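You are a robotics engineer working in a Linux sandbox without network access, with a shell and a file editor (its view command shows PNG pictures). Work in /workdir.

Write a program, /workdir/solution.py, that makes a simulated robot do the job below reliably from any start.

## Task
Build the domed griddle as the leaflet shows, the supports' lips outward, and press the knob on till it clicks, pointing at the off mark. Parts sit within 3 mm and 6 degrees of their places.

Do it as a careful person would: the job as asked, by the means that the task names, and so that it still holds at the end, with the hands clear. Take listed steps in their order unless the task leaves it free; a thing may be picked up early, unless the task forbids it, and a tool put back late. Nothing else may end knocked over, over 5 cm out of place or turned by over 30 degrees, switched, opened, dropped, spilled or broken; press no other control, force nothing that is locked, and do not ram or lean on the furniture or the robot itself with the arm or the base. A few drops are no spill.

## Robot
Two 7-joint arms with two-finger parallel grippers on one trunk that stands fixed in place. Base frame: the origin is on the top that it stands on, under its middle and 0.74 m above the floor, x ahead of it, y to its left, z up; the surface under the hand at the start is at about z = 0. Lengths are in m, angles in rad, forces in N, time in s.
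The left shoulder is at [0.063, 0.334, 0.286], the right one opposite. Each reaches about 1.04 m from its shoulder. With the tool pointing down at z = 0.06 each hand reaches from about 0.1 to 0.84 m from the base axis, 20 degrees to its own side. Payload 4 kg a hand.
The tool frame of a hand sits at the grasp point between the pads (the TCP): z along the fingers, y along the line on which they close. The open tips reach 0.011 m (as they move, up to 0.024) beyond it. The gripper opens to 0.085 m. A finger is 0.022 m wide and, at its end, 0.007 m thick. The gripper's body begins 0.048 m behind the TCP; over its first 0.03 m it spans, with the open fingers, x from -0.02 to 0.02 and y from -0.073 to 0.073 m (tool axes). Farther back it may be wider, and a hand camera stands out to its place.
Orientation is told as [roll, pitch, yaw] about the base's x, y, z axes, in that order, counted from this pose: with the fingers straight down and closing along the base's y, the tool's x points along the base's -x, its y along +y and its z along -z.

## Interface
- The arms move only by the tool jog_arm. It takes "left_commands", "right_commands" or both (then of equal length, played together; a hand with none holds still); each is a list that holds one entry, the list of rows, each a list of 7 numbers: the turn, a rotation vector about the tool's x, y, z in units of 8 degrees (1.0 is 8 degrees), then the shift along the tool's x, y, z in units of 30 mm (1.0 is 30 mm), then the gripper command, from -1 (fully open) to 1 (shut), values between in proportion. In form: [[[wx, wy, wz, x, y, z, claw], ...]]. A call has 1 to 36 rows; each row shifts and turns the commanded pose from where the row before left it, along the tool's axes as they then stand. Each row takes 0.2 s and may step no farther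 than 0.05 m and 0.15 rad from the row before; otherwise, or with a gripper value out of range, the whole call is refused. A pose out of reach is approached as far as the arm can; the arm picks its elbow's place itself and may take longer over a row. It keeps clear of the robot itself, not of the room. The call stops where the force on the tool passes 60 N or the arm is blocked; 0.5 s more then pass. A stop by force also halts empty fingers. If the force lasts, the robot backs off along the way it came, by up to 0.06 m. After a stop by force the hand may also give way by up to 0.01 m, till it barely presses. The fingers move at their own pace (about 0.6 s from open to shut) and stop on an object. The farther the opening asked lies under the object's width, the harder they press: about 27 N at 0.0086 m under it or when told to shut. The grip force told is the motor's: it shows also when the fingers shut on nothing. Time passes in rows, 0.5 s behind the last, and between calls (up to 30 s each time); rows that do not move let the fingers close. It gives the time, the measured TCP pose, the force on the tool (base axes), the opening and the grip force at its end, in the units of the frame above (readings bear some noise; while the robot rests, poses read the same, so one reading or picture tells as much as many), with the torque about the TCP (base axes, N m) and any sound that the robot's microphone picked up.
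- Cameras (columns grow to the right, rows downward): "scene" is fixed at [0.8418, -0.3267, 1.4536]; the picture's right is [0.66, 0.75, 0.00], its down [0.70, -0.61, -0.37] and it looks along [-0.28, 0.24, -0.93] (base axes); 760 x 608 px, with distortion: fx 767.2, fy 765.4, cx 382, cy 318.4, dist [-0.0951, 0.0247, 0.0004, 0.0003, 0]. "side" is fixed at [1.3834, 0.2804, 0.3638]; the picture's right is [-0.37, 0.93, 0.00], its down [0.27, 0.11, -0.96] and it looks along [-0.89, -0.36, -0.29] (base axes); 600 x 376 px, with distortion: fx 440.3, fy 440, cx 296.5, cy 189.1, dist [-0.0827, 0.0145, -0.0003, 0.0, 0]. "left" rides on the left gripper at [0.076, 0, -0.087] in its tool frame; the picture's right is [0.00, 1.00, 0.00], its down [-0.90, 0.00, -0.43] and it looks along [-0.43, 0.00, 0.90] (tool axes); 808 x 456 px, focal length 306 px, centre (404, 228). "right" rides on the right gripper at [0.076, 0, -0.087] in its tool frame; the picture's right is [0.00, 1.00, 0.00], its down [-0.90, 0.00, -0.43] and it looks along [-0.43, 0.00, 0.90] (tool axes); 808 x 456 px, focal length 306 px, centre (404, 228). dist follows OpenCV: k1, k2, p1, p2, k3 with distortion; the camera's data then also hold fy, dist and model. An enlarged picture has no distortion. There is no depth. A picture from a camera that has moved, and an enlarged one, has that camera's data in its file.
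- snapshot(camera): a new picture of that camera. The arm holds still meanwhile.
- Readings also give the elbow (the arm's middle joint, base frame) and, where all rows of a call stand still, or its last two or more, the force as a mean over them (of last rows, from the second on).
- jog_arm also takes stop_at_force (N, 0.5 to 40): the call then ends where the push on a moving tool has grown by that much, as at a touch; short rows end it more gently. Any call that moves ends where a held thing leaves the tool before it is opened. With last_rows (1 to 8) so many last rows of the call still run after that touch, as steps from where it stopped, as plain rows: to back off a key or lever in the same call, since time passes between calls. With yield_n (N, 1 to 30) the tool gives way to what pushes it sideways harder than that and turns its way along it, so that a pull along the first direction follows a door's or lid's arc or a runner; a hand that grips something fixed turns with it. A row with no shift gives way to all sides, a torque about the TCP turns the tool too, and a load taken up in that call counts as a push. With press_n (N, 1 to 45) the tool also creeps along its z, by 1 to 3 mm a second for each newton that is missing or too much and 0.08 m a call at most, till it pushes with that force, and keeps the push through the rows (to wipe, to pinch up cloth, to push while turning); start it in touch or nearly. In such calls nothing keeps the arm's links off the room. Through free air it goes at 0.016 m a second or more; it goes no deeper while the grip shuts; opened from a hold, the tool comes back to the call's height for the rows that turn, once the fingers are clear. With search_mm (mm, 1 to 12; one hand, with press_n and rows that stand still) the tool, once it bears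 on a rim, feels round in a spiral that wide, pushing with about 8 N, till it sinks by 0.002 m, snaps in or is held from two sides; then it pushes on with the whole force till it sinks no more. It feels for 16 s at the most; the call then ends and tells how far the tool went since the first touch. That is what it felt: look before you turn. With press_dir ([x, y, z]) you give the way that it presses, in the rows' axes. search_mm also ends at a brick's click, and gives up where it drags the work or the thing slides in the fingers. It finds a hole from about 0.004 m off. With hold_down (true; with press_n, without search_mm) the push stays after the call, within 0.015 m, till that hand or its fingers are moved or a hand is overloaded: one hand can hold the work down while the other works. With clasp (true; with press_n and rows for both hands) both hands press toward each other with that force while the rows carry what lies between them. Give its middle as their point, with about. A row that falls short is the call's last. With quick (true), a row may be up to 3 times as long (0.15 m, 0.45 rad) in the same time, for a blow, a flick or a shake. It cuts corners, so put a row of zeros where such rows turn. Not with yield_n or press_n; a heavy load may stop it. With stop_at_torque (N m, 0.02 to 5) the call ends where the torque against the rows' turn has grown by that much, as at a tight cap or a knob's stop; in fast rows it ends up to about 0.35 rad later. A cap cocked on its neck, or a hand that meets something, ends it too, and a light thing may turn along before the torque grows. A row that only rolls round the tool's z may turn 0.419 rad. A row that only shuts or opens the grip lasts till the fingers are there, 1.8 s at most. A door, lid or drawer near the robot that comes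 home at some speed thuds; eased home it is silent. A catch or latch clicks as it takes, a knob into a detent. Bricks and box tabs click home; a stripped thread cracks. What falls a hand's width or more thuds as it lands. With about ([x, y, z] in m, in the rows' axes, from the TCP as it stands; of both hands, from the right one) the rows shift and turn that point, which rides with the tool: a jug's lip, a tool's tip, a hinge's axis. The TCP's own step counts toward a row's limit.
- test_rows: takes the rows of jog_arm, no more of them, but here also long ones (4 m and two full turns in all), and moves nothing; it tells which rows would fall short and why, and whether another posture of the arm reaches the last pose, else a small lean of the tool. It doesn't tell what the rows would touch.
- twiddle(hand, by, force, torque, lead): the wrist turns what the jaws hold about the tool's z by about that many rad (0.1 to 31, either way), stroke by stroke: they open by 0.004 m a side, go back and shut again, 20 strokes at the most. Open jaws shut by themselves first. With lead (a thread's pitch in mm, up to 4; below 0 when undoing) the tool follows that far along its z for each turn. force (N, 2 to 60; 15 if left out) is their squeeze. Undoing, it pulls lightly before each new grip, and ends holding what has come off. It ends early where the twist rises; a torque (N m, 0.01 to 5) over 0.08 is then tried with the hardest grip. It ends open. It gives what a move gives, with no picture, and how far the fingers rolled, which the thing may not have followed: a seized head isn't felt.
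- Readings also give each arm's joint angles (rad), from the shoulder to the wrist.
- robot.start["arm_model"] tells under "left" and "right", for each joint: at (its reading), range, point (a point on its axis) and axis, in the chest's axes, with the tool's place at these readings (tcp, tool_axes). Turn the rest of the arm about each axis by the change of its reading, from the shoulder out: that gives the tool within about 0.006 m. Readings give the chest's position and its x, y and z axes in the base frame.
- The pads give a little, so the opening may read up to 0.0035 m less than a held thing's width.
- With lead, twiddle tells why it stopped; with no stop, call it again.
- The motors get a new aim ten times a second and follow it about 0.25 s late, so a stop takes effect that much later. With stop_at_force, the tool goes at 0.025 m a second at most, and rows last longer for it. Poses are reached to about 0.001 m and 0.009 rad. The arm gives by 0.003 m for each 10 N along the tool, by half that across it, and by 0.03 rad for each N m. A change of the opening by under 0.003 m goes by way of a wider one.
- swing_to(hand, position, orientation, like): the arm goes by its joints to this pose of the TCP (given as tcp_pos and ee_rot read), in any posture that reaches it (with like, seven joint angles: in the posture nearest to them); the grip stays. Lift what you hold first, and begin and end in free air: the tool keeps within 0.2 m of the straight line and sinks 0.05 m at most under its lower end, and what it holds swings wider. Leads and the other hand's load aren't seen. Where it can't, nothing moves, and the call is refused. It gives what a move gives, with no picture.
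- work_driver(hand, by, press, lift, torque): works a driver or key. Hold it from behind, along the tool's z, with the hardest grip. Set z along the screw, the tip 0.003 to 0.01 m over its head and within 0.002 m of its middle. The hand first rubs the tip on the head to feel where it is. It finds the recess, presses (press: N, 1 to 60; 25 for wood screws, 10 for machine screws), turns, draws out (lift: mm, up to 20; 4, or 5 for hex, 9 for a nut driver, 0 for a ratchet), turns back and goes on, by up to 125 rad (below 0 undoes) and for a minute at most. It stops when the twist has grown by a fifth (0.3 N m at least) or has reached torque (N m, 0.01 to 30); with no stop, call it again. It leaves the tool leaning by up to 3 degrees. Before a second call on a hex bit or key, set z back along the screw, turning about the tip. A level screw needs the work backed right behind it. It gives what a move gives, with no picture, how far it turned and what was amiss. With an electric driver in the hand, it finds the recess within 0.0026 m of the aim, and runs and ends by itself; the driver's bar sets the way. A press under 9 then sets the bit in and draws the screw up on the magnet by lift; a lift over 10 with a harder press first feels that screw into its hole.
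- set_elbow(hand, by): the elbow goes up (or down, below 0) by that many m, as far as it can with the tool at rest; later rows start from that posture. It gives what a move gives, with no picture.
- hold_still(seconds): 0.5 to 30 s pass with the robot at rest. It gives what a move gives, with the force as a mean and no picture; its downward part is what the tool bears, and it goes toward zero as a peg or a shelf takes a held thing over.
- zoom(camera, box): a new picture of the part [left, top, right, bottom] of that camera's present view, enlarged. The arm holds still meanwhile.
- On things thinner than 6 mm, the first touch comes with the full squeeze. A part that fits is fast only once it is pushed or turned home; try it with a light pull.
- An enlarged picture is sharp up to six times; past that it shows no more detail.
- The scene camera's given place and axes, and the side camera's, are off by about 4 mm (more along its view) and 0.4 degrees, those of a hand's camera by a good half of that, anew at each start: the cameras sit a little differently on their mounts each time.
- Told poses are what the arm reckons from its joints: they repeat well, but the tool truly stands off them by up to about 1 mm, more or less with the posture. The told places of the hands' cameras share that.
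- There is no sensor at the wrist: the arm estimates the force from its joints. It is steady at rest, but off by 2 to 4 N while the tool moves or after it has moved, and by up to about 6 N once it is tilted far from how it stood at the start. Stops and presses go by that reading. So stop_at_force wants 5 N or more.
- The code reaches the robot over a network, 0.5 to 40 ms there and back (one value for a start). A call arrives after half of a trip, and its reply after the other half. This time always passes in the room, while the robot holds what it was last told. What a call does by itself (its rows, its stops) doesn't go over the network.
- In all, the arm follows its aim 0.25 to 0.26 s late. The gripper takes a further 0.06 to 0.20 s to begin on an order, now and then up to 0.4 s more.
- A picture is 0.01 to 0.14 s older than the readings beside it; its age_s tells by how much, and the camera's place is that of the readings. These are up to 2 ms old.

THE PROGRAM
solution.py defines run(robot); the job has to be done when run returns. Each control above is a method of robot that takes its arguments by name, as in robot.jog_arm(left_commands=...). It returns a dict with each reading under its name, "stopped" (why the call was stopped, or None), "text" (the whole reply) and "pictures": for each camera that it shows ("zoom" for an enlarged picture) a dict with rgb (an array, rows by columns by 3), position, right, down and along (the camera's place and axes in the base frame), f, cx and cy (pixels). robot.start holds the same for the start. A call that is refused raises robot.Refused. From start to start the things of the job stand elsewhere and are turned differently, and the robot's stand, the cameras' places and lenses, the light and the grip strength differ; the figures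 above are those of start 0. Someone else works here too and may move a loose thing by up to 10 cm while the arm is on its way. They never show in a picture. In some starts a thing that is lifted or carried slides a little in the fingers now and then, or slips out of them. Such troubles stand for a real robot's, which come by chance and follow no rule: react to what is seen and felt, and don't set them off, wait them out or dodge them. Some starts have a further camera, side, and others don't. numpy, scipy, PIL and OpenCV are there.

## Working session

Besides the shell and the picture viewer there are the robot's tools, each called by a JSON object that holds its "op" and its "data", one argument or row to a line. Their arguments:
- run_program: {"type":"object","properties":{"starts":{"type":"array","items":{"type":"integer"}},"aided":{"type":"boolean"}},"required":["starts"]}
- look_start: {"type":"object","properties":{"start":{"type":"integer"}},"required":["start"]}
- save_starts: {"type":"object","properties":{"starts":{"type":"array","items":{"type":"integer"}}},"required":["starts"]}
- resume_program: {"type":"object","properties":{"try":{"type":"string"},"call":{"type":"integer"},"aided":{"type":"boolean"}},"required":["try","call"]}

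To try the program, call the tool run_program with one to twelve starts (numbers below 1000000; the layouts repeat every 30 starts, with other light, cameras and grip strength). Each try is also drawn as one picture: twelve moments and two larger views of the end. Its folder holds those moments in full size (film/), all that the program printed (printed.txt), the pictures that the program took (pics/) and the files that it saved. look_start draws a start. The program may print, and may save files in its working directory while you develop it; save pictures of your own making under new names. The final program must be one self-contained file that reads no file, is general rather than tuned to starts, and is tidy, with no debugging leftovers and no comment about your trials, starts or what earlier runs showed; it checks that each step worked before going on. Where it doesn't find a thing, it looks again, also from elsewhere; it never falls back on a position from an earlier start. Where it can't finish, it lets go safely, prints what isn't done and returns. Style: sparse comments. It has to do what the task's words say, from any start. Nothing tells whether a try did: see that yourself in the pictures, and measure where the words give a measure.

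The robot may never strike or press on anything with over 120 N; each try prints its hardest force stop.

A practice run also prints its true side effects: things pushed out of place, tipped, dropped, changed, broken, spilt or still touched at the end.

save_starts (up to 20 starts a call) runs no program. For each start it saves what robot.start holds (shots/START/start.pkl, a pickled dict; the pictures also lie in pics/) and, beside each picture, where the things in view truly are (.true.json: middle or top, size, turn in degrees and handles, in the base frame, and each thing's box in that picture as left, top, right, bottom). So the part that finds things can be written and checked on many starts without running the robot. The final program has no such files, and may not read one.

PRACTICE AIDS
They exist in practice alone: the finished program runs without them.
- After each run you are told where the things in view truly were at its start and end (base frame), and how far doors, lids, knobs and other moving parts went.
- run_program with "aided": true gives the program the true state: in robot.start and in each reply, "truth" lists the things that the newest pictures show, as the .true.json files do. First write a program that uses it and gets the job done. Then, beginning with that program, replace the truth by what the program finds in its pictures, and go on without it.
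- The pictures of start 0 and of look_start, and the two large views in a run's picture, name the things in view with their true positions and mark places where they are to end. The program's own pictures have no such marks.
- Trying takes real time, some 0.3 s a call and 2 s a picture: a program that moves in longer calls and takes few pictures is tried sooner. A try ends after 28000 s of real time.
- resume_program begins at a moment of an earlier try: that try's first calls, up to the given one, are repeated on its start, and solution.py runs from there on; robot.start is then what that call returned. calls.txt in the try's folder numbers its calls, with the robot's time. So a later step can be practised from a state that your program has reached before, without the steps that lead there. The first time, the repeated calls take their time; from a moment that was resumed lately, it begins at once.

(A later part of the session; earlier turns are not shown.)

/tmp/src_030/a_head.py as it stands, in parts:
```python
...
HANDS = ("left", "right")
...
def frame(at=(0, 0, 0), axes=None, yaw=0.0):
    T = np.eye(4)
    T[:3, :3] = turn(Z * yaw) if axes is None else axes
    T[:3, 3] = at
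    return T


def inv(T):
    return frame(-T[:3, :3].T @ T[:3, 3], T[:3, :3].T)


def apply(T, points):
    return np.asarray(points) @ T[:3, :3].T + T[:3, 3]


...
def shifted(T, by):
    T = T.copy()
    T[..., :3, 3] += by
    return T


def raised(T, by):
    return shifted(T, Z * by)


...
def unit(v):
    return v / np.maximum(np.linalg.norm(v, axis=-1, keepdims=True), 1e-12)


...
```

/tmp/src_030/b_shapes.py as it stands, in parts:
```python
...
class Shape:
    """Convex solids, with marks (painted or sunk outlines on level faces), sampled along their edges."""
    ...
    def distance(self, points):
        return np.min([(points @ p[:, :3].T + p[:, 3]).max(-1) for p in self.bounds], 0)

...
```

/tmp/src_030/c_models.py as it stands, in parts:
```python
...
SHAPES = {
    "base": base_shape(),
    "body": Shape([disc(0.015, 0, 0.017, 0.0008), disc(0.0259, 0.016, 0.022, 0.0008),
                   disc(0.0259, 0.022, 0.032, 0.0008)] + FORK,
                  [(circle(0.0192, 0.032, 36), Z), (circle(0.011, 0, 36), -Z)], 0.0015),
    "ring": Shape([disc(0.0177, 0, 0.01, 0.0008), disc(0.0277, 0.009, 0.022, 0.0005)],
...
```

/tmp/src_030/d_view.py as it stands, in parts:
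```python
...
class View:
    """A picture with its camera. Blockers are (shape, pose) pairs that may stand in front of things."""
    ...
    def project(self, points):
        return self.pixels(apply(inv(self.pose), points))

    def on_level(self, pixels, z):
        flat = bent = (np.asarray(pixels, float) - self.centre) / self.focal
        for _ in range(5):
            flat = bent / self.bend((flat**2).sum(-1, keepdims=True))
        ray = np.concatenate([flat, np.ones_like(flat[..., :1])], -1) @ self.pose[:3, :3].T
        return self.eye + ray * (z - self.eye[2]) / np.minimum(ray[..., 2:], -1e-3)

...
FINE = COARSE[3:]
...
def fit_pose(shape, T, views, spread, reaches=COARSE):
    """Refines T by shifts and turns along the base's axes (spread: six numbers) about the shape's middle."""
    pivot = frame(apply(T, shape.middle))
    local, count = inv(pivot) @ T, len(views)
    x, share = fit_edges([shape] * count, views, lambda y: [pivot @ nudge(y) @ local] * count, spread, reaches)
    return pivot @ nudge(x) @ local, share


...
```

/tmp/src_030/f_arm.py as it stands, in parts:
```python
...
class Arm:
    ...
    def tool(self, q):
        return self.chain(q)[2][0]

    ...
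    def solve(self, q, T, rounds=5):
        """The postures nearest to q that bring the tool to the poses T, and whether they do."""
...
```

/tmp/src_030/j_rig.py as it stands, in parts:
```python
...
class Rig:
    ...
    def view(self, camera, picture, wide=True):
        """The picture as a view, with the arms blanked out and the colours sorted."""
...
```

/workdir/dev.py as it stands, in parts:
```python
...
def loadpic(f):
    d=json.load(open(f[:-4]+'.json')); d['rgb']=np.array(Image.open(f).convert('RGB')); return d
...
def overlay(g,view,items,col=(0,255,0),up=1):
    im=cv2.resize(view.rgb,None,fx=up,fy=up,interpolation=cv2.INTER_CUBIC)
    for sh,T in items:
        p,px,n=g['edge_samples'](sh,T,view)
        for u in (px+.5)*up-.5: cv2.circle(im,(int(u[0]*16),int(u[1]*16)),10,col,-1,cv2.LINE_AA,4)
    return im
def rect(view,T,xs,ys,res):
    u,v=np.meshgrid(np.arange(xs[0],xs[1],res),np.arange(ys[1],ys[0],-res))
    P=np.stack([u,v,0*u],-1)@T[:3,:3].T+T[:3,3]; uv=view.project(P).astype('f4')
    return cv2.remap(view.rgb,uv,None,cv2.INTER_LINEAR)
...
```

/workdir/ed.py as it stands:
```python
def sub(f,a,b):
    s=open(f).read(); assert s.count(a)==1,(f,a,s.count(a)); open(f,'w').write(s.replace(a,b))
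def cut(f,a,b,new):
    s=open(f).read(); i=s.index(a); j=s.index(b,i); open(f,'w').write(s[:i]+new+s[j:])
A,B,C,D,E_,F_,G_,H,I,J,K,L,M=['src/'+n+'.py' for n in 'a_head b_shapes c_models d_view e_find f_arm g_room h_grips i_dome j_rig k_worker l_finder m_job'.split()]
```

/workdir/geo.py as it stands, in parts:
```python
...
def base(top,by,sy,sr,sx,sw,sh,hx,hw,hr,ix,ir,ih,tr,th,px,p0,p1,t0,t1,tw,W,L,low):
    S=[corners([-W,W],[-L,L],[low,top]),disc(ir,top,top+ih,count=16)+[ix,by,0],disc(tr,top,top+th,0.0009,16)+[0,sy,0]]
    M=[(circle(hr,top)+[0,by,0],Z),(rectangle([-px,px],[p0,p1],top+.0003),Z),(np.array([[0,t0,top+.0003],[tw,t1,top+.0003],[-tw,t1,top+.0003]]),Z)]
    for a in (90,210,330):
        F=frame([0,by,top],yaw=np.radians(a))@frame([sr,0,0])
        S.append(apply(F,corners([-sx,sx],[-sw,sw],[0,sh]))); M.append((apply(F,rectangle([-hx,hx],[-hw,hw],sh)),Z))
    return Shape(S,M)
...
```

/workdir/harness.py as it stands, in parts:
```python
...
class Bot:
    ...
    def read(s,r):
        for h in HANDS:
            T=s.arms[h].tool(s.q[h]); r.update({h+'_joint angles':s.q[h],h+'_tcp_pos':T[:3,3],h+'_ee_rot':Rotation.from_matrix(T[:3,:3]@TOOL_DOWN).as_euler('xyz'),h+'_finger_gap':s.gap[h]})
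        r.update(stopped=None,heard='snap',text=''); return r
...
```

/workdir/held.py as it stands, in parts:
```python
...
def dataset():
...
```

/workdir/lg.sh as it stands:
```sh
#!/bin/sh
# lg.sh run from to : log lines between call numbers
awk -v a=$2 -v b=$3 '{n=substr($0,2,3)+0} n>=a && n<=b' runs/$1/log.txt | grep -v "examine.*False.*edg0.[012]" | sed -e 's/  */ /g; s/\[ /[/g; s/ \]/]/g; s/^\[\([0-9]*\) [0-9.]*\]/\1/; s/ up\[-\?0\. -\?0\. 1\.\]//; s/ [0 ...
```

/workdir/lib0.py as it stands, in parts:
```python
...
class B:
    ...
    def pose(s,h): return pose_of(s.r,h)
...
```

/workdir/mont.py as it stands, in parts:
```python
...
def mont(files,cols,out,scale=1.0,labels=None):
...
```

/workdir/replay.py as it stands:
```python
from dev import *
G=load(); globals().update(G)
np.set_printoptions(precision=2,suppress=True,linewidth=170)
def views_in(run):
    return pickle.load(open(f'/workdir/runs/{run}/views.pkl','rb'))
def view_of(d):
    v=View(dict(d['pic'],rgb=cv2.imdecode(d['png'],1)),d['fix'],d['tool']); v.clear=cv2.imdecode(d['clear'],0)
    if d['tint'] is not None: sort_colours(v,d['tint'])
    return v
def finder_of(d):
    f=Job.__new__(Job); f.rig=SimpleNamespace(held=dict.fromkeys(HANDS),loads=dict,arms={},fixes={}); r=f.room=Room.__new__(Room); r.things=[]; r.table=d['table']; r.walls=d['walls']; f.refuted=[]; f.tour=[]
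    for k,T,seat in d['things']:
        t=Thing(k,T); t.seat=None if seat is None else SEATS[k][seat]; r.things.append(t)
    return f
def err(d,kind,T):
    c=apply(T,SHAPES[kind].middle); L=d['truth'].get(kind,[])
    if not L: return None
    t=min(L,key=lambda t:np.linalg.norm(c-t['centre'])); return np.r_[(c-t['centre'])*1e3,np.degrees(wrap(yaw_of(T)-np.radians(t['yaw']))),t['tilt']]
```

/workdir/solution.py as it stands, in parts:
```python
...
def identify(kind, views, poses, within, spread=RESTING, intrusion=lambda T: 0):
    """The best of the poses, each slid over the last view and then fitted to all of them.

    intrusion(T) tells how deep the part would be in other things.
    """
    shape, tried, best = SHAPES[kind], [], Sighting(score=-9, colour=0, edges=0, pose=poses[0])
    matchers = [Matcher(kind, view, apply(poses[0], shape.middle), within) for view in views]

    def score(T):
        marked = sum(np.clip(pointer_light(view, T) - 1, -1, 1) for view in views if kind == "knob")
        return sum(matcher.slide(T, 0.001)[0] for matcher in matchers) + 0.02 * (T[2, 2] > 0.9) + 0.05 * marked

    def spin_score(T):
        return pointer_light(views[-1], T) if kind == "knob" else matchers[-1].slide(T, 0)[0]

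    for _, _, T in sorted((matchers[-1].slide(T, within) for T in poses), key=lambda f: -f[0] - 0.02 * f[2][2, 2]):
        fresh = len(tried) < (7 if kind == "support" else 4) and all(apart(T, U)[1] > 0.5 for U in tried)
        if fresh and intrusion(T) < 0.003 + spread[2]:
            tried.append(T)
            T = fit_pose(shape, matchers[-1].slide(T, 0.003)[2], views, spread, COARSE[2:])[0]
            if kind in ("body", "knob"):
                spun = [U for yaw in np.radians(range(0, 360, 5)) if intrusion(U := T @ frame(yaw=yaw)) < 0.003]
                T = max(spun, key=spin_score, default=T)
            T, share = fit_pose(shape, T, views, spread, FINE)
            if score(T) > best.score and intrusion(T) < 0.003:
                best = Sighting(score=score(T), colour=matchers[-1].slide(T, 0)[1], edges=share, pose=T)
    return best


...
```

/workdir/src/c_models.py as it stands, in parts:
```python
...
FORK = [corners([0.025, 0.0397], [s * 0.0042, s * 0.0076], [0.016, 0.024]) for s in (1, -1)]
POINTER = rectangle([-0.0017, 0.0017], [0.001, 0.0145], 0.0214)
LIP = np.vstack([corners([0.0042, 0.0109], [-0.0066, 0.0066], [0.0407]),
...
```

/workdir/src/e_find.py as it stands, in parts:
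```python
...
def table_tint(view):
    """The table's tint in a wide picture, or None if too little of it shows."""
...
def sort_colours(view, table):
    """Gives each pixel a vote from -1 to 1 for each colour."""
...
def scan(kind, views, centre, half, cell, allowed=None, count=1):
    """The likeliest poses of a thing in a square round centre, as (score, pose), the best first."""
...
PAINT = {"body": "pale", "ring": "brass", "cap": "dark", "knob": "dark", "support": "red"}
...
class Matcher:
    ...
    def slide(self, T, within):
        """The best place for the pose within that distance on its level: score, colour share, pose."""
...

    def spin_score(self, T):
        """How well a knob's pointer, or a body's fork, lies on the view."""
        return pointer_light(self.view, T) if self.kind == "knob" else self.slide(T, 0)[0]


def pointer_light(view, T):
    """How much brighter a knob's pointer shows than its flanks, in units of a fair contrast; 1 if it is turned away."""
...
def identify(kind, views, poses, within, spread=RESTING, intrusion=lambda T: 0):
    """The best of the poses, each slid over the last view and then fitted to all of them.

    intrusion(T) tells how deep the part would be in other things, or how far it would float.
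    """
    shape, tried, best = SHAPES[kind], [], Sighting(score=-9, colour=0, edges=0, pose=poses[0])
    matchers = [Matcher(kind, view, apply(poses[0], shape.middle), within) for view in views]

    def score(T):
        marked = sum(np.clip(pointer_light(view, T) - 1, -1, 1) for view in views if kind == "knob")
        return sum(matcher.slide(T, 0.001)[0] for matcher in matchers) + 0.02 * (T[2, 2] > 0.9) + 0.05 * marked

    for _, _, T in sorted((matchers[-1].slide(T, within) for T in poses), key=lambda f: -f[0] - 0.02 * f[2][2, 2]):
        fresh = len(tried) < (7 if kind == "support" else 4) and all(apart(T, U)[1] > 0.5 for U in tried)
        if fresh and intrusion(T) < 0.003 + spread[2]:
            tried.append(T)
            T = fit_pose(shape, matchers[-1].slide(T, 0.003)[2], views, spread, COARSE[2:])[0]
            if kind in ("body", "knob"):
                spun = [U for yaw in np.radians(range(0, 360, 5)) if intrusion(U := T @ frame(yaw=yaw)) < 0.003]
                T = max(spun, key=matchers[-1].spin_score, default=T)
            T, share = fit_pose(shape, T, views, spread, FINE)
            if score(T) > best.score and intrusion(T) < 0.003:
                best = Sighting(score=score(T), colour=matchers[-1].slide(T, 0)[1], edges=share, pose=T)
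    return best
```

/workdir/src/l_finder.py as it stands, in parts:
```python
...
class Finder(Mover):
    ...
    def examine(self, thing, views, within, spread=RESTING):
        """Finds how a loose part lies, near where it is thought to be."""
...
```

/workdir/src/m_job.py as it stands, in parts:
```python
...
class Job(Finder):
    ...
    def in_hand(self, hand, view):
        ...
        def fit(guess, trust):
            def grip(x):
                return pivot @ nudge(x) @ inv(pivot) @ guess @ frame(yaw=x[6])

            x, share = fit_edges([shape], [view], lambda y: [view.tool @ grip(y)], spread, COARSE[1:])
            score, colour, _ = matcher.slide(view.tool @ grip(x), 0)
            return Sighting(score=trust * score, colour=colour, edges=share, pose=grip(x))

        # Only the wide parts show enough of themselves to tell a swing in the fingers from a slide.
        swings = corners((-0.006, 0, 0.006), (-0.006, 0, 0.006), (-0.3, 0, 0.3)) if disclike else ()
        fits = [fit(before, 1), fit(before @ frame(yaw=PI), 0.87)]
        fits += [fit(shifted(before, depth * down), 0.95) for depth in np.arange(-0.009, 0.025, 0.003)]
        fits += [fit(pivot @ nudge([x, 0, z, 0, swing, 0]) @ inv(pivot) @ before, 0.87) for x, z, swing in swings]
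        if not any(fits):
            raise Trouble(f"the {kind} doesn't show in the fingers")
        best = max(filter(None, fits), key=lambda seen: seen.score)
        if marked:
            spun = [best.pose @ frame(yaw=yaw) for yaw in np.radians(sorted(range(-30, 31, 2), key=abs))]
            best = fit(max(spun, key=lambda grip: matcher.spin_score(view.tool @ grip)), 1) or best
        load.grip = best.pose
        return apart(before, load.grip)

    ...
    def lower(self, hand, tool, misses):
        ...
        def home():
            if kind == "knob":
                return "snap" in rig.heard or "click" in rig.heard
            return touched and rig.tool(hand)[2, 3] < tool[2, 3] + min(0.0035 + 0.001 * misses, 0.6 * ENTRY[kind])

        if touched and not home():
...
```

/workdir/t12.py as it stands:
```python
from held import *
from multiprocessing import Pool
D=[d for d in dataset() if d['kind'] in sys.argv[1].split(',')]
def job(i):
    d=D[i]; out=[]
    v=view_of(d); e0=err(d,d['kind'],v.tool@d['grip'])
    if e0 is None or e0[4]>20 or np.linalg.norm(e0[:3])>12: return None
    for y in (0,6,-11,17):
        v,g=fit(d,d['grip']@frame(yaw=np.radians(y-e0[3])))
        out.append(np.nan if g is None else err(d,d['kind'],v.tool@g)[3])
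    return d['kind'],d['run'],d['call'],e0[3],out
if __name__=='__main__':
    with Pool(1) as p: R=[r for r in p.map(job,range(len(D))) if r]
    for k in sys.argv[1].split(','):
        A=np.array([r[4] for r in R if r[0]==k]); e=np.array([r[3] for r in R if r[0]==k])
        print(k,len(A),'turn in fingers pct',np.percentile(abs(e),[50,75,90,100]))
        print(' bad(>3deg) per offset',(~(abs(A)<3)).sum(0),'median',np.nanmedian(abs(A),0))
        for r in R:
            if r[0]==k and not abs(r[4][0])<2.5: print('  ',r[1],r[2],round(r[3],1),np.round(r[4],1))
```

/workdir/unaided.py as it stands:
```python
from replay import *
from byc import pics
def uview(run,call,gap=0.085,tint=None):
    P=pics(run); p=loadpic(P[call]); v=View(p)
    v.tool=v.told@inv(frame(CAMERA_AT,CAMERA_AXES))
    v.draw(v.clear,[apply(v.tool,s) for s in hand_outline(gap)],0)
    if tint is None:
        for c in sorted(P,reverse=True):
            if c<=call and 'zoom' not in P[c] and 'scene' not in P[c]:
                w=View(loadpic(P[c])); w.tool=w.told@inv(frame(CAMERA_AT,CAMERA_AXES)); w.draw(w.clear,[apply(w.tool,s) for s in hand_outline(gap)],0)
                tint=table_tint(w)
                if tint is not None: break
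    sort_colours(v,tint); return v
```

View /tmp/m.png

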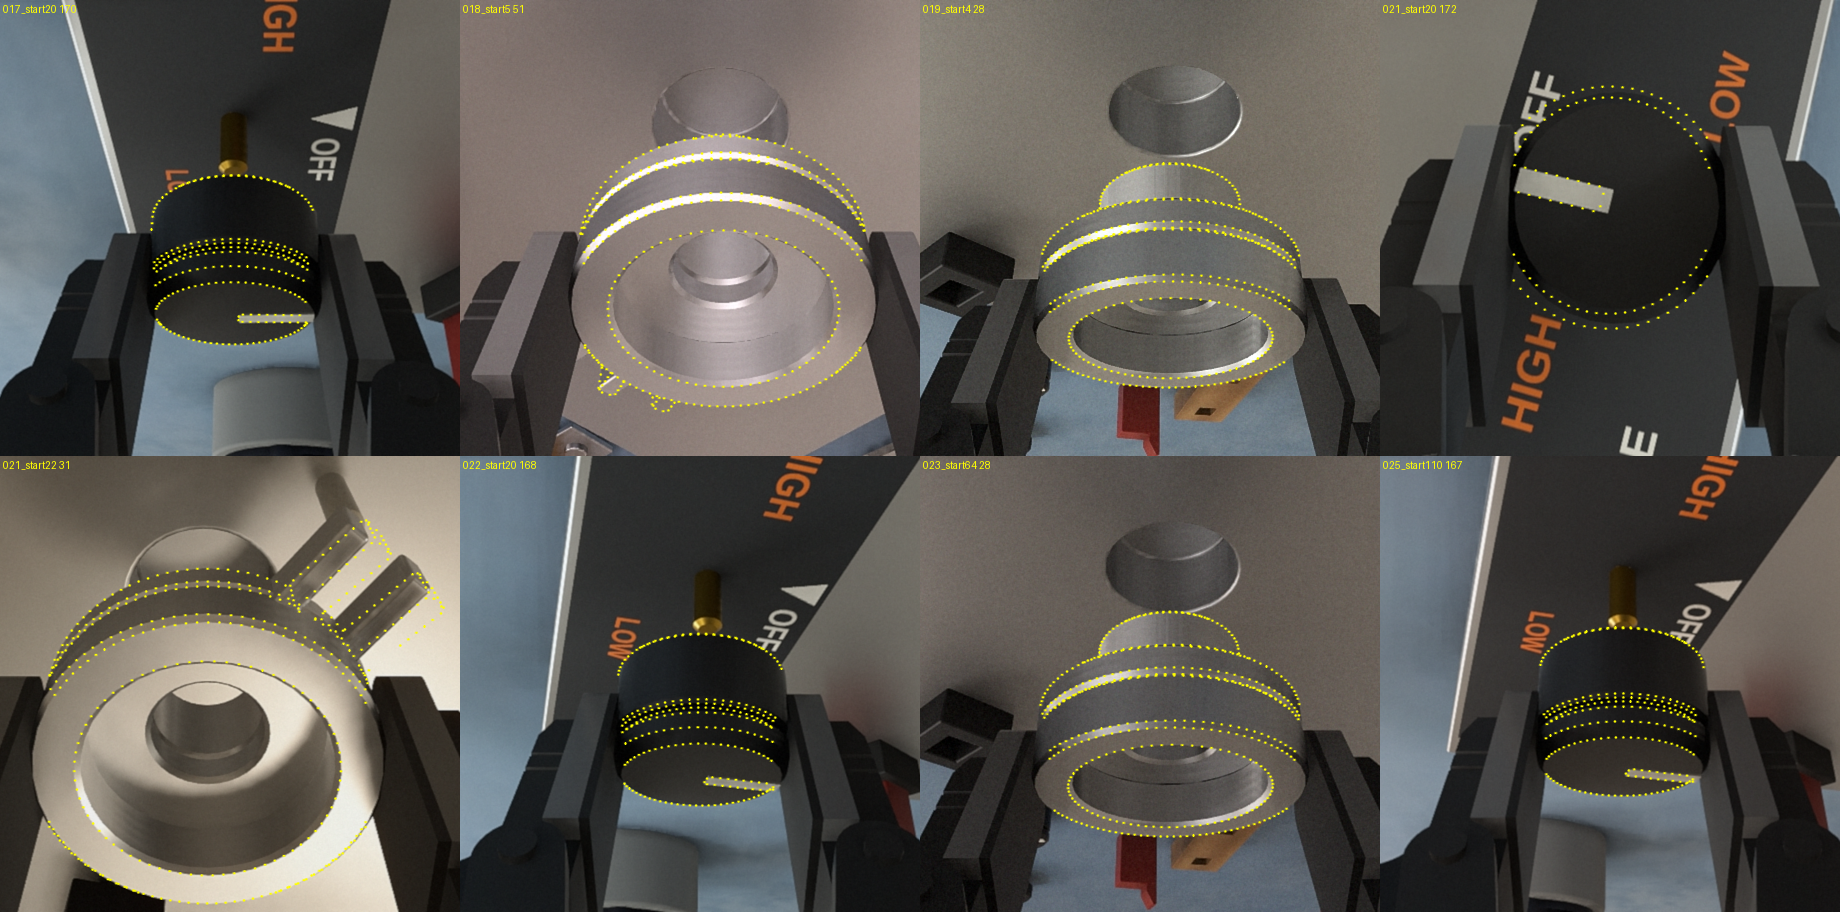

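```bash
cd /workdir && export OMP_NUM_THREADS=1 OPENBLAS_NUM_THREADS=1 && cat > t15.py <<'EOF'
from held import *
K=SHAPES['knob']; plain=Shape(K.solids,[],0.0015)
rows=[];ims=[];lab=[]
for d in dataset():
    if d['kind']!='knob': continue
    v=view_of(d); e=err(d,'knob',v.tool@d['grip'])
    if e is None or np.linalg.norm(e[:3])>4 or e[4]>3: continue
    T=v.tool@d['grip']@frame(yaw=-np.radians(e[3])); T=shifted(T,-e[:3]/1e3)
    T,share=fit_pose(plain,T,[v],(0.001,0.001,0.0003,0.005,0.005,1e-5),FINE)
    # rectify the top face, find the stripe
    res=0.0001; im=rect(v,raised(T,0.021),(-0.008,0.008),(-0.004,0.018),res).astype(float).mean(2)
    lo=np.percentile(im,30); hi=np.percentile(im[60:150,50:110],90); m=(im>(lo+hi)/2).astype('u1')
    n,lb=cv2.connectedComponents(m); k=np.bincount(lb[80:130,55:105][m[80:130,55:105]>0]).argmax(); yy,xx=np.nonzero(lb==k)
    x=-0.008+xx*res; y=0.018-yy*res
    eye=apply(inv(T),v.eye)-0.021*Z; s=eye[:2]/eye[2]
    if len(x)*res**2<8e-5: rows.append([*s,x.mean()*1e3,y.mean()*1e3,np.sqrt(12)*x.std()*1e3,np.sqrt(12)*y.std()*1e3,np.degrees(np.polyfit(y,x,1)[0]),share])
R=np.array(rows); print(len(R)); 
for name,j,i in (('x',2,0),('y',3,1)):
    p=np.polyfit(R[:,i],R[:,j],1); print(name,'mean =',p,'(slope = -height mm)','resid',np.std(R[:,j]-np.polyval(p,R[:,i])))
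print('width',np.polyfit(abs(R[:,0]),R[:,4],1),'length',np.polyfit(abs(R[:,1]),R[:,5],1),'dir rms',R[:,6].std(),np.abs(R[:,6]).max())
print(R[np.argsort(-np.hypot(R[:,0],R[:,1]))[:14]])
EOF
python3 t15.py
```

```text
56
x mean = [-0.68  0.1 ] (slope = -height mm) resid 0.29218231966652297
y mean = [-0.9   8.15] (slope = -height mm) resid 0.5194266946722764
width [0.6 3.4] length [ 0.08 14.05] dir rms 4.7768258586930274 22.71428352572832
[[-4.64 -0.09  2.6   8.09  3.71 14.24  0.82  0.84]
 [-4.28  0.36  2.68  7.64  4.07 13.93 -2.58  0.82]
 [-4.21  0.28  3.14  7.7   4.17 14.06 -2.49  0.87]
 [-2.48 -0.65  2.77 10.31  7.4  16.3  14.31  0.82]
 [-2.42 -0.61  1.93 10.33 10.13 15.87 22.71  0.71]
 [-2.47  0.17  2.22  8.48  5.76 14.68  7.91  0.83]
 [-2.4  -0.55  2.74  9.98  7.36 16.29 15.2   0.84]
 [-0.02  2.44 -0.19  6.49  3.47 13.61  0.08  0.86]
 [-0.6   2.32  0.29  6.21  3.47 14.21  0.17  0.87]
 [-2.3  -0.47  2.13  9.53  8.27 16.22 16.89  0.8 ]
 [ 0.83  1.42 -0.47  7.24  3.35 13.82  0.73  0.86]
 [ 1.41  0.84 -0.76  7.34  3.43 13.85  0.29  0.85]
 [ 0.05  1.63 -0.11  6.93  3.44 14.13 -0.41  0.84]
 [ 1.18  0.32 -0.4   7.76  3.45 13.73  0.64  0.84]]
```

```bash
cd /workdir && export OMP_NUM_THREADS=1 OPENBLAS_NUM_THREADS=1 && python3 - <<'EOF'
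from ed import *
sub(C,"[0.001, 0.0145], 0.0214)","[0.0011, 0.0151], 0.0218)")
sub(E_,'''
    def spin_score(self, T):
        """How well a knob's pointer, or a body's fork, lies on the view."""
        return pointer_light(self.view, T) if self.kind == "knob" else self.slide(T, 0)[0]
''','')
sub(E_,'''    for _, _, T in sorted((matchers''','''    def spin_score(T):
        return pointer_light(views[-1], T) if kind == "knob" else matchers[-1].slide(T, 0)[0]

    for _, _, T in sorted((matchers''')
sub(E_,"key=matchers[-1].spin_score, default=T)","key=spin_score, default=T)")
sub(M,'''        if marked:
            spun = [best.pose @ frame(yaw=yaw) for yaw in np.radians(sorted(range(-30, 31, 2), key=abs))]
            best = fit(max(spun, key=lambda grip: matcher.spin_score(view.tool @ grip)), 1) or best
''','''        if kind == "knob":
            spun = [best.pose @ frame(yaw=yaw) for yaw in np.radians(sorted(range(-180, 180, 3), key=abs))]
            best = fit(max(spun, key=lambda grip: pointer_light(view, view.tool @ grip)), 1) or best
''')
EOF
sed -i 's/for y in (0,6,-11,17)/for y in (0,-11,17)/; s/abs(r\[4\]\[0\])<2.5/abs(np.array(r[4])).max()<2/' t12.py && time python3 t12.py knob
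```

```text
knob 78 turn in fingers pct [0.62 1.08 1.86 8.42]
 bad(>3deg) per offset [7 7 7] median [1.03 1.09 0.96]
   018_start1 179 -3.6 [ 8.5  9.2 10. ]
   018_start3 309 0.0 [-2.8 -2.7 -2.8]
   019_start16 267 -1.6 [-0.9  2.3  0.4]
   019_start6 376 0.3 [-2.3 -2.3 -2.5]
   020_start1 388 -2.9 [4.6 5.4 5.2]
   020_start29 347 2.3 [2.3 2.3 2.4]
   021_start20 172 -2.1 [-2.8 -2.4 -3. ]
   022_start1 176 -4.5 [ 9.  10.   9.7]
   022_start3 184 1.8 [-3.5 -3.7 -3.9]
   022_start4 223 -0.9 [-2.2 -2.6  0.3]
   022_start6 208 -0.4 [-2.6 -2.7 -2.7]
   023_start61 205 0.8 [ 9.7 10.4 10.5]
   023_start66 222 -0.3 [-3.2 -3.4 -3.5]
   025_start109 161 -0.0 [-2.7 -3.  -2.6]
   025_start110 167 -0.7 [1.9 2.9 2.5]
   026_start77 216 -0.0 [-2.8 -2.8 -2.8]
   026_start80 164 -0.8 [4.6 4.2 4.6]
real	1m38.002s
user	1m36.539s
sys	0m1.300s
```

```bash
cd /workdir && export OMP_NUM_THREADS=1 OPENBLAS_NUM_THREADS=1 && cat > t14.py <<'EOF'
from held import *
ims=[];lab=[]
for d in dataset():
    if (d['run'],d['call']) in [('018_start1',179),('018_start3',309),('020_start1',388),('022_start3',184),('023_start61',205),('023_start66',222),('026_start80',164),('025_start109',161)]:
        v,g=fit(d); sh=SHAPES[d['kind']]; v.blockers=[]
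        e=err(d,d['kind'],v.tool@g); T=v.tool@g
        print(d['run'],d['call'],e,unit(apply(inv(T),v.eye)-0.021*Z),np.round([pointer_light(v,T@frame(yaw=np.radians(y-e[3]))) for y in range(-12,13,4)],3))
        c=v.project(apply(T,0.015*Z)).astype(int); im=overlay(G,v,[(sh,T)],(255,255,0),2)
        ims+=[im[max(0,2*c[1]-220):2*c[1]+220,2*c[0]-230:2*c[0]+230]]; lab+=[f"{d['run']} {d['call']}"]
mont(ims,4,'/tmp/m.png',1,lab)
EOF
python3 t14.py
```

```text
018_start1 179 [-0.37 -0.02  0.56  8.76  1.  ] [-0.95  0.21  0.23] [-0.55  0.14  1.03  1.86  2.49  2.77  2.64]
018_start3 309 [-0.14  0.06 -0.04 -2.8   0.  ] [0.7  0.23 0.67] [2.81 3.72 4.37 4.18 3.47 2.48 0.93]
020_start1 388 [-0.48 -0.79 -0.44  3.97  0.  ] [-0.91 -0.12  0.4 ] [0.02 1.04 2.1  2.91 3.26 3.16 2.59]
022_start3 184 [-0.1  -0.05  0.39 -4.23  0.  ] [0.74 0.09 0.66] [3.47 4.39 4.93 4.4  3.7  2.28 0.6 ]
023_start61 205 [1.86 2.55 0.61 8.8  0.  ] [-0.97  0.13  0.21] [-1.29 -0.62  0.39  1.58  2.42  2.9   2.92]
023_start66 222 [ 0.94 -0.73  0.46 -3.19  0.  ] [0.74 0.24 0.63] [2.57 3.22 3.6  3.25 2.69 1.75 0.42]
025_start109 161 [-0.14 -1.1   1.11 -2.77  1.  ] [0.59 0.19 0.79] [2.76 3.59 4.21 3.82 3.21 2.36 0.72]
026_start80 164 [-0.05 -0.54 -1.15  4.48  0.  ] [-0.91 -0.16  0.38] [0.13 1.15 2.19 2.92 3.23 3.08 2.46]
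```

View /tmp/m.png

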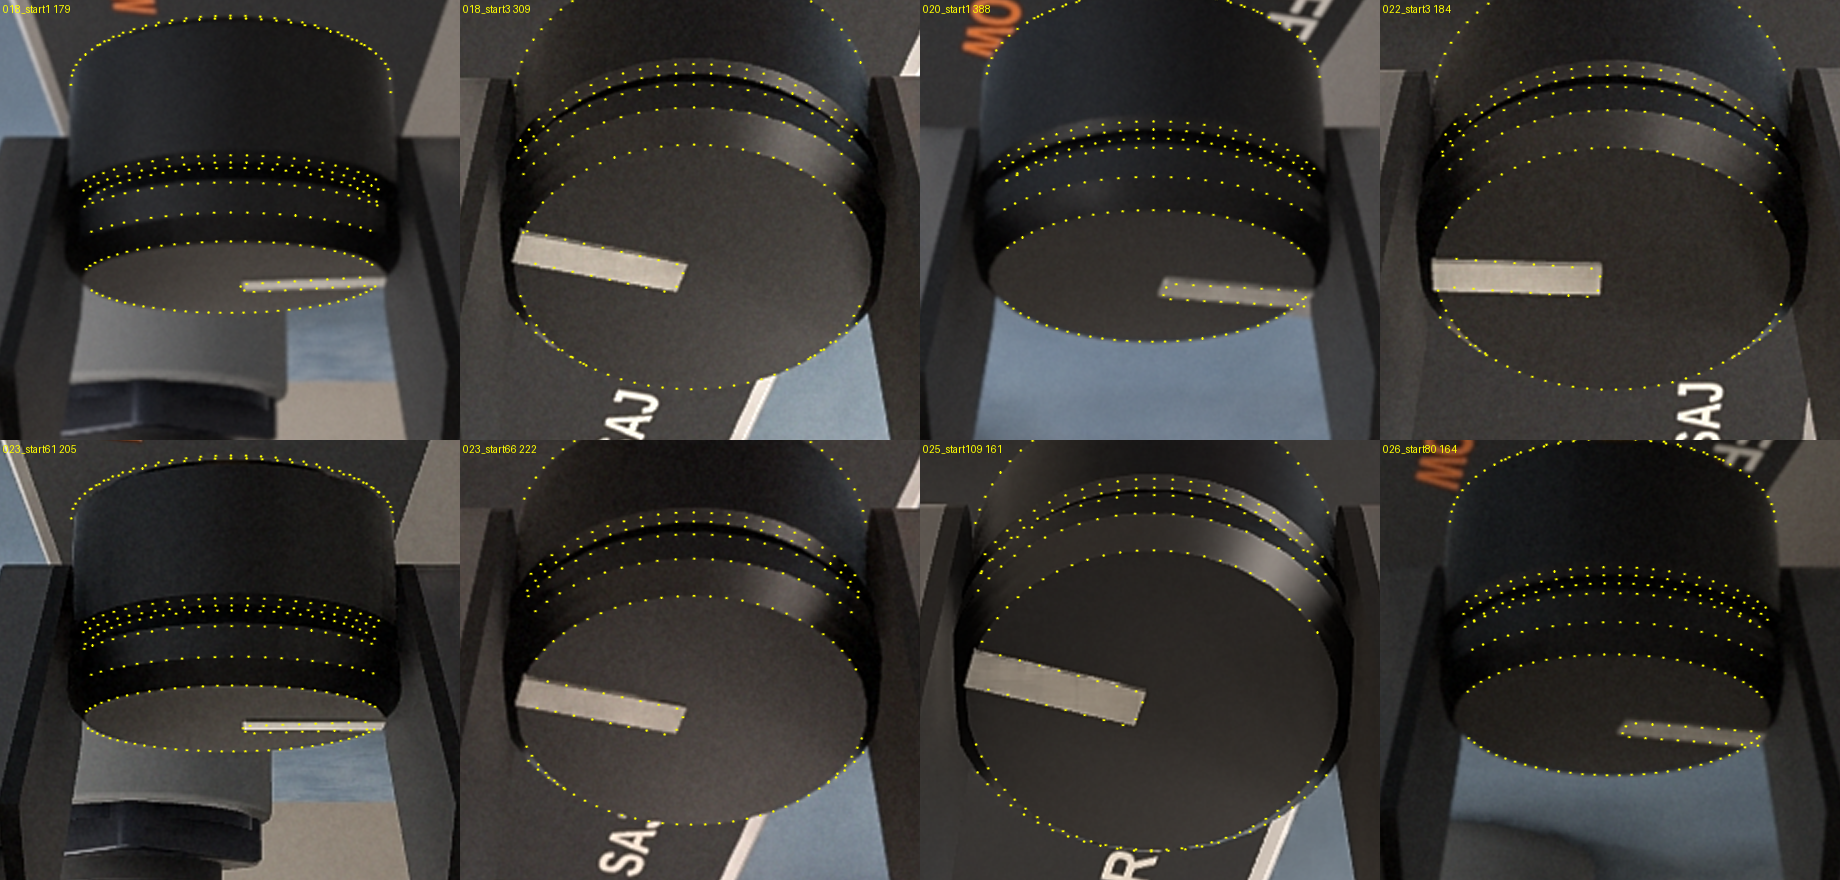

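```bash
cd /workdir && export OMP_NUM_THREADS=1 OPENBLAS_NUM_THREADS=1 && sed -i 's/for y in (0,-11,17)/for y in (-11,)/' t12.py && for v in "0.0008, 0.0152], 0.0214" "0.0008, 0.0152], 0.0215" "0.0008, 0.0152], 0.0216"; do sed -i "s/^POINTER = .*/POINTER = rectangle([-0.0017, 0.0017], [$v)/" src/c_models.py; echo "== $v"; python3 t12.py knob; done
```

```text
== 0.0008, 0.0152], 0.0214
knob 78 turn in fingers pct [0.62 1.08 1.86 8.42]
 bad(>3deg) per offset [4] median [0.38]
   017_start20 170 -3.4 [-5.2]
   019_start16 267 -1.6 [2.8]
   021_start20 172 -2.1 [-7.7]
   022_start20 168 -1.6 [-3.9]
   022_start4 223 -0.9 [-4.1]
   025_start110 167 -0.7 [-2.9]
   026_start80 164 -0.8 [-2.2]
== 0.0008, 0.0152], 0.0215
knob 78 turn in fingers pct [0.62 1.08 1.86 8.42]
 bad(>3deg) per offset [3] median [0.39]
   017_start20 170 -3.4 [-4.5]
   019_start16 267 -1.6 [2.7]
   021_start20 172 -2.1 [-7.8]
   022_start20 168 -1.6 [-2.9]
   022_start4 223 -0.9 [-3.1]
   025_start110 167 -0.7 [-2.1]
== 0.0008, 0.0152], 0.0216
knob 78 turn in fingers pct [0.62 1.08 1.86 8.42]
 bad(>3deg) per offset [6] median [0.56]
   017_start20 170 -3.4 [-3.3]
   018_start1 179 -3.6 [4.]
   021_start20 172 -2.1 [-7.7]
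   022_start1 176 -4.5 [3.6]
   022_start3 184 1.8 [-2.9]
   022_start4 223 -0.9 [-3.1]
   023_start61 205 0.8 [4.6]
   023_start66 222 -0.3 [-2.]
```

```bash
cd /workdir && export OMP_NUM_THREADS=1 OPENBLAS_NUM_THREADS=1 && sed -i "s/^POINTER = .*/POINTER = rectangle([-0.0017, 0.0017], [0.0008, 0.0152], 0.0215)/" src/c_models.py && cat > t16.py <<'EOF'
from unaided import *
run='031_start142'
sc=View(loadpic(f'runs/{run}/pics/000_scene.png')); sort_colours(sc,table_tint(sc))
table=scan('table',[sc],(0.35,0),0.5,0.012)[0][1]; base=scan('base',[sc],table[:2,3],0.72,0.006)[0][1]
V={c:uview(run,c,0.03) for c in (154,157,161,164,167,171,174)}
rays=[(v,unit(v.on_level(v.size/2,0.04)-v.eye)) for v in (V[154],V[157])]
c=np.linalg.solve(sum(np.eye(3)-np.outer(d,d) for v,d in rays),sum((np.eye(3)-np.outer(d,d))@v.eye for v,d in rays)); print('believed',c*1e3,'base',base[:3,3]*1e3)
old={}
for f in sorted(glob.glob('/tmp/src_030/*.py')): exec(compile(open(f).read(),f,'exec'),old)
ims=[];lab=[]
for name,g in (('old',old),('new',G)):
    f=g['Job'].__new__(g['Job']); f.rig=SimpleNamespace(held=dict.fromkeys(HANDS),loads=dict); r=f.room=g['Room'].__new__(g['Room']); r.table=table
    t=g['Thing']('support',frame(c-SHAPES['support'].middle)); r.things=[g['Thing']('base',base),t]
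    for calls in ([154],[154,157],[161]):
        s=f.examine(t,[V[k] for k in calls],0.028); print(name,calls,bool(s),round(s.edges,2),round(s.colour,2),apply(s.pose,t.shape.middle)*1e3,s.pose[2,:3])
        ims.append(overlay(G,V[calls[-1]],[(t.shape,s.pose)])); lab.append(f'{name} {calls}')
mont(ims,3,'/tmp/m.png',0.7,lab)
EOF
python3 t16.py
```

```text
believed [282.35 -78.91  38.29] base [356. 186.   0.]
old [154] True 0.4 0.54 [291.29 -83.48  50.89] [-1. -0. -0.]
old [154, 157] False 0.24 0.67 [ 299.83 -108.73   65.85] [-0. -0.  1.]
old [161] True 0.59 0.23 [259.21 -72.73  65.85] [0. 0. 1.]
new [154] True 0.72 0.84 [290.02 -97.64   6.57] [-0. -1.  0.]
new [154, 157] True 0.53 0.88 [290.3  -95.08   6.62] [ 0. -1. -0.]
new [161] True 0.87 0.45 [290.9  -95.99   6.58] [ 0. -1. -0.]
```

View /tmp/m.png

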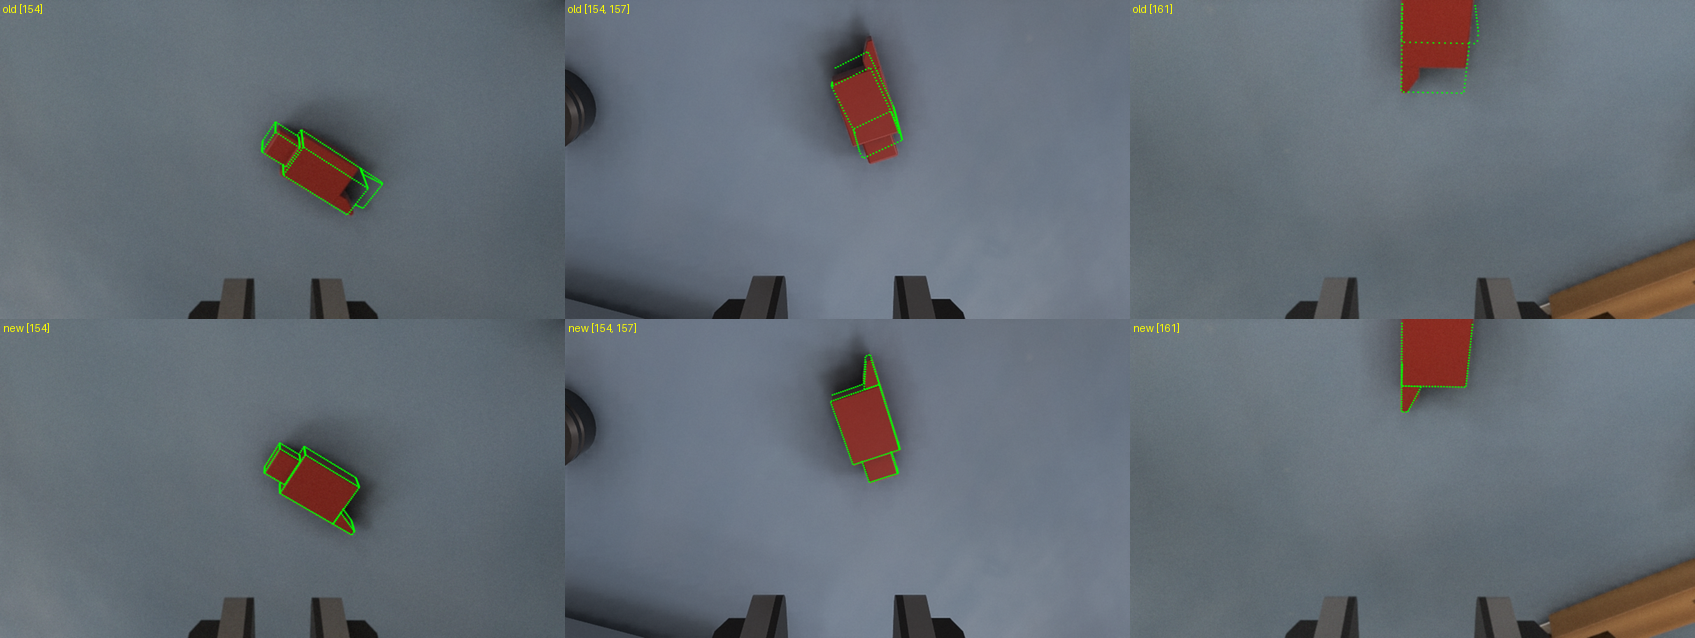

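```bash
cd /workdir && export OMP_NUM_THREADS=1 OPENBLAS_NUM_THREADS=1 && cat > t17.py <<'EOF'
from replay import *
seen=set(); out=[]; n=0
for fpk in sorted(glob.glob('/workdir/runs/*/views.pkl')):
    run=fpk.split('/')[-2]
    if run<'016': continue
    for d in views_in(run):
        if not any(k=='base' for k,_,_ in d['things']): continue
        f=None
        for i,(k,T,seat) in enumerate(d['things']):
            key=(run,k,tuple(np.round(T[:3,3],3)))
            if k not in PAINT or seat is not None or key in seen: continue
            seen.add(key); e=err(d,k,T)
            if e is None or np.linalg.norm(e[:3])>6: continue
            f=f or finder_of(d); n+=1
            pts=apply(T,SHAPES[k].points[::5]); solid=[t for t in f.room.things if t.kind in ("base","dome","rack","leaflet") or t.seat is not None]
            gap=min(pts[:,2].min(),min((t.distance(pts)+0.008*(t.kind=='leaflet')).min() for t in solid))
            if gap>0.003: out.append((round(gap*1e3,1),run,d['call'],k,e))
print(n); 
for o in sorted(out,key=lambda o:-o[0])[:20]: print(o)
EOF
time python3 t17.py
```

```text
1562
(np.float64(12.9), '020_start1', 279, 'support', array([ 0.12,  0.77, -1.43, -0.91, 90.  ]))
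(np.float64(12.9), '020_start1', 284, 'support', array([-0.75, -0.36, -1.42, -0.62, 90.  ]))
(np.float64(5.3), '020_start15', 407, 'support', array([1.07, 2.14, 5.18, 0.05, 0.  ]))
(np.float64(4.1), '023_start60', 227, 'knob', array([ -0.28,  -0.39,   3.7 , -20.9 ,   0.  ]))
(np.float64(4.1), '023_start60', 232, 'knob', array([-0.07,  1.97,  3.67, -1.76,  0.  ]))
real	0m5.410s
user	0m2.968s
sys	0m2.160s
```

```bash
cd /workdir && export OMP_NUM_THREADS=1 OPENBLAS_NUM_THREADS=1 && ./lg.sh 020_start1 255 286 190 | grep -v "^[0-9]* \. " | head -40; python3 - <<'EOF'
from replay import *
V=[d for d in views_in('020_start1') if 262<=d['call']<=284]
print([(k,np.round(T[:3,3]*1e3),s) for k,T,s in V[-1]['things']])
mont([view_of(d).rgb for d in V[-8:]],4,'/tmp/m.png',0.5,[d['call'] for d in V[-8:]])
EOF
```

```text
255 ! ease_down the support slipped out of the fingers
255 ! set_down the support slipped out of the fingers
255 ! fit_part the support slipped out of the fingers
257 > fit_part support
258 spotted support [322. -96. 0.] yaw0.0 ERR[13. -27. 0.8] dyaw-46.0 tilt60
258 plan_move support right goal[385.2 244.3 41.2] yaw76.4 c1.9 w0.0132 lean0
258 > study support
260 leaflet fit [557.5 -21.5 0.] yaw-131.5 ERR[-0.2 0.4 -0.5] dyaw0.5 tilt0 share0.94
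260 rack fit [215.3 -116.4 -0.] yaw45.0 share0.96
260 examine support True col0.80 edg0.69 [320.7 -103.9 6.6] yaw-135.7 up[-0. -1. -0.] ERR[-0.2 -0.4 -0.4] dyaw-0.7 tilt90
261 examine support True col0.78 edg0.80 [320.6 -103.9 6.6] yaw-135.5 up[0. -1. -0.] ERR[-0.3 -0.4 -0.4] dyaw-0.5 tilt90
261 plan_move support NONE
261 plan_move support NONE
261 plan_move support NONE
261 > study support
263 leaflet fit [557.4 -20.5 0.] yaw-131.7 ERR[-0.4 1.4 -0.5] dyaw0.3 tilt0 share0.64
263 rack fit [214.8 -116.6 -0.] yaw45.0 share0.91
263 examine support True col0.83 edg0.53 [320. -103.3 6.6] yaw-135.9 up[-0. -1. 0.] ERR[-1. 0.2 -0.4] dyaw-0.9 tilt90
264 examine support True col0.80 edg0.81 [320.1 -103.8 6.7] yaw-135.7 up[-0. -1. -0.] ERR[-0.8 -0.3 -0.3] dyaw-0.7 tilt90
264 plan_move support NONE
264 plan_move support NONE
264 plan_move support NONE
264 plan_move support NONE
264 plan_move support right goal[157. 43.6 6.6] yaw-135.9 up[-0. -1. 0.] c4.0 w0.0517 lean0
264 > take
265 route right 2
268 examine support True col0.73 edg0.85 [320.6 -103.9 6.6] yaw-135.5 up[-0. -1. -0.] ERR[-0.3 -0.3 -0.4] dyaw-0.5 tilt90
272 > set_down right
274 > ease_down
277 > fit_part support
277 plan_move support left goal[385.2 244.3 41.2] yaw76.4 c3.9 w0.0218 lean50
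277 > study support
279 rack fit [215.7 -116.8 -0.] yaw45.1 share0.91
279 examine knob True col0.36 edg0.68 [81.4 -36. -0.] yaw130.2 ERR[-0.6 -1. -0.7] dyaw2.2 tilt0
280 examine support True col0.88 edg0.86 [155.2 41.1 19.6] yaw-135.6 up[0. -1. -0.] ERR[-0.7 -0.4 -1.4] dyaw-0.6 tilt90
280 plan_move support left goal[385.2 244.3 41.2] yaw76.4 c3.9 w0.0218 lean50
280 > take
284 examine support True col0.87 edg0.79 [154.6 41.5 19.7] yaw-135.5 up[0. -1. -0.] ERR[-1.3 0. -1.4] dyaw-0.5 tilt90
[('trunk', array([0., 0., 0.]), None), ('column', array([ 60., 330.,   0.]), None), ('column', array([  60., -330.,    0.]), None), ('base', array([346., 165.,   0.]), None), ('dome', array([526., 422.,   0.]), None), ('leaflet', array([557., -21.,   0.]), None), ('rack', array([ 216., -117.,   -0.]), None), ('knob', array([ 81., -36.,  -0.]), None), ('body', array([362., 150.,  24.]), 0), ('ring', array([362., 150.,  48.]), 0), ('cap', array([361., 150.,  64.]), 0), ('support', array([ 320., -104.,    7.]), None), ('support', array([433.,  83.,  41.]), 0), ('support', array([155.,  41.,  20.]), None)]
```

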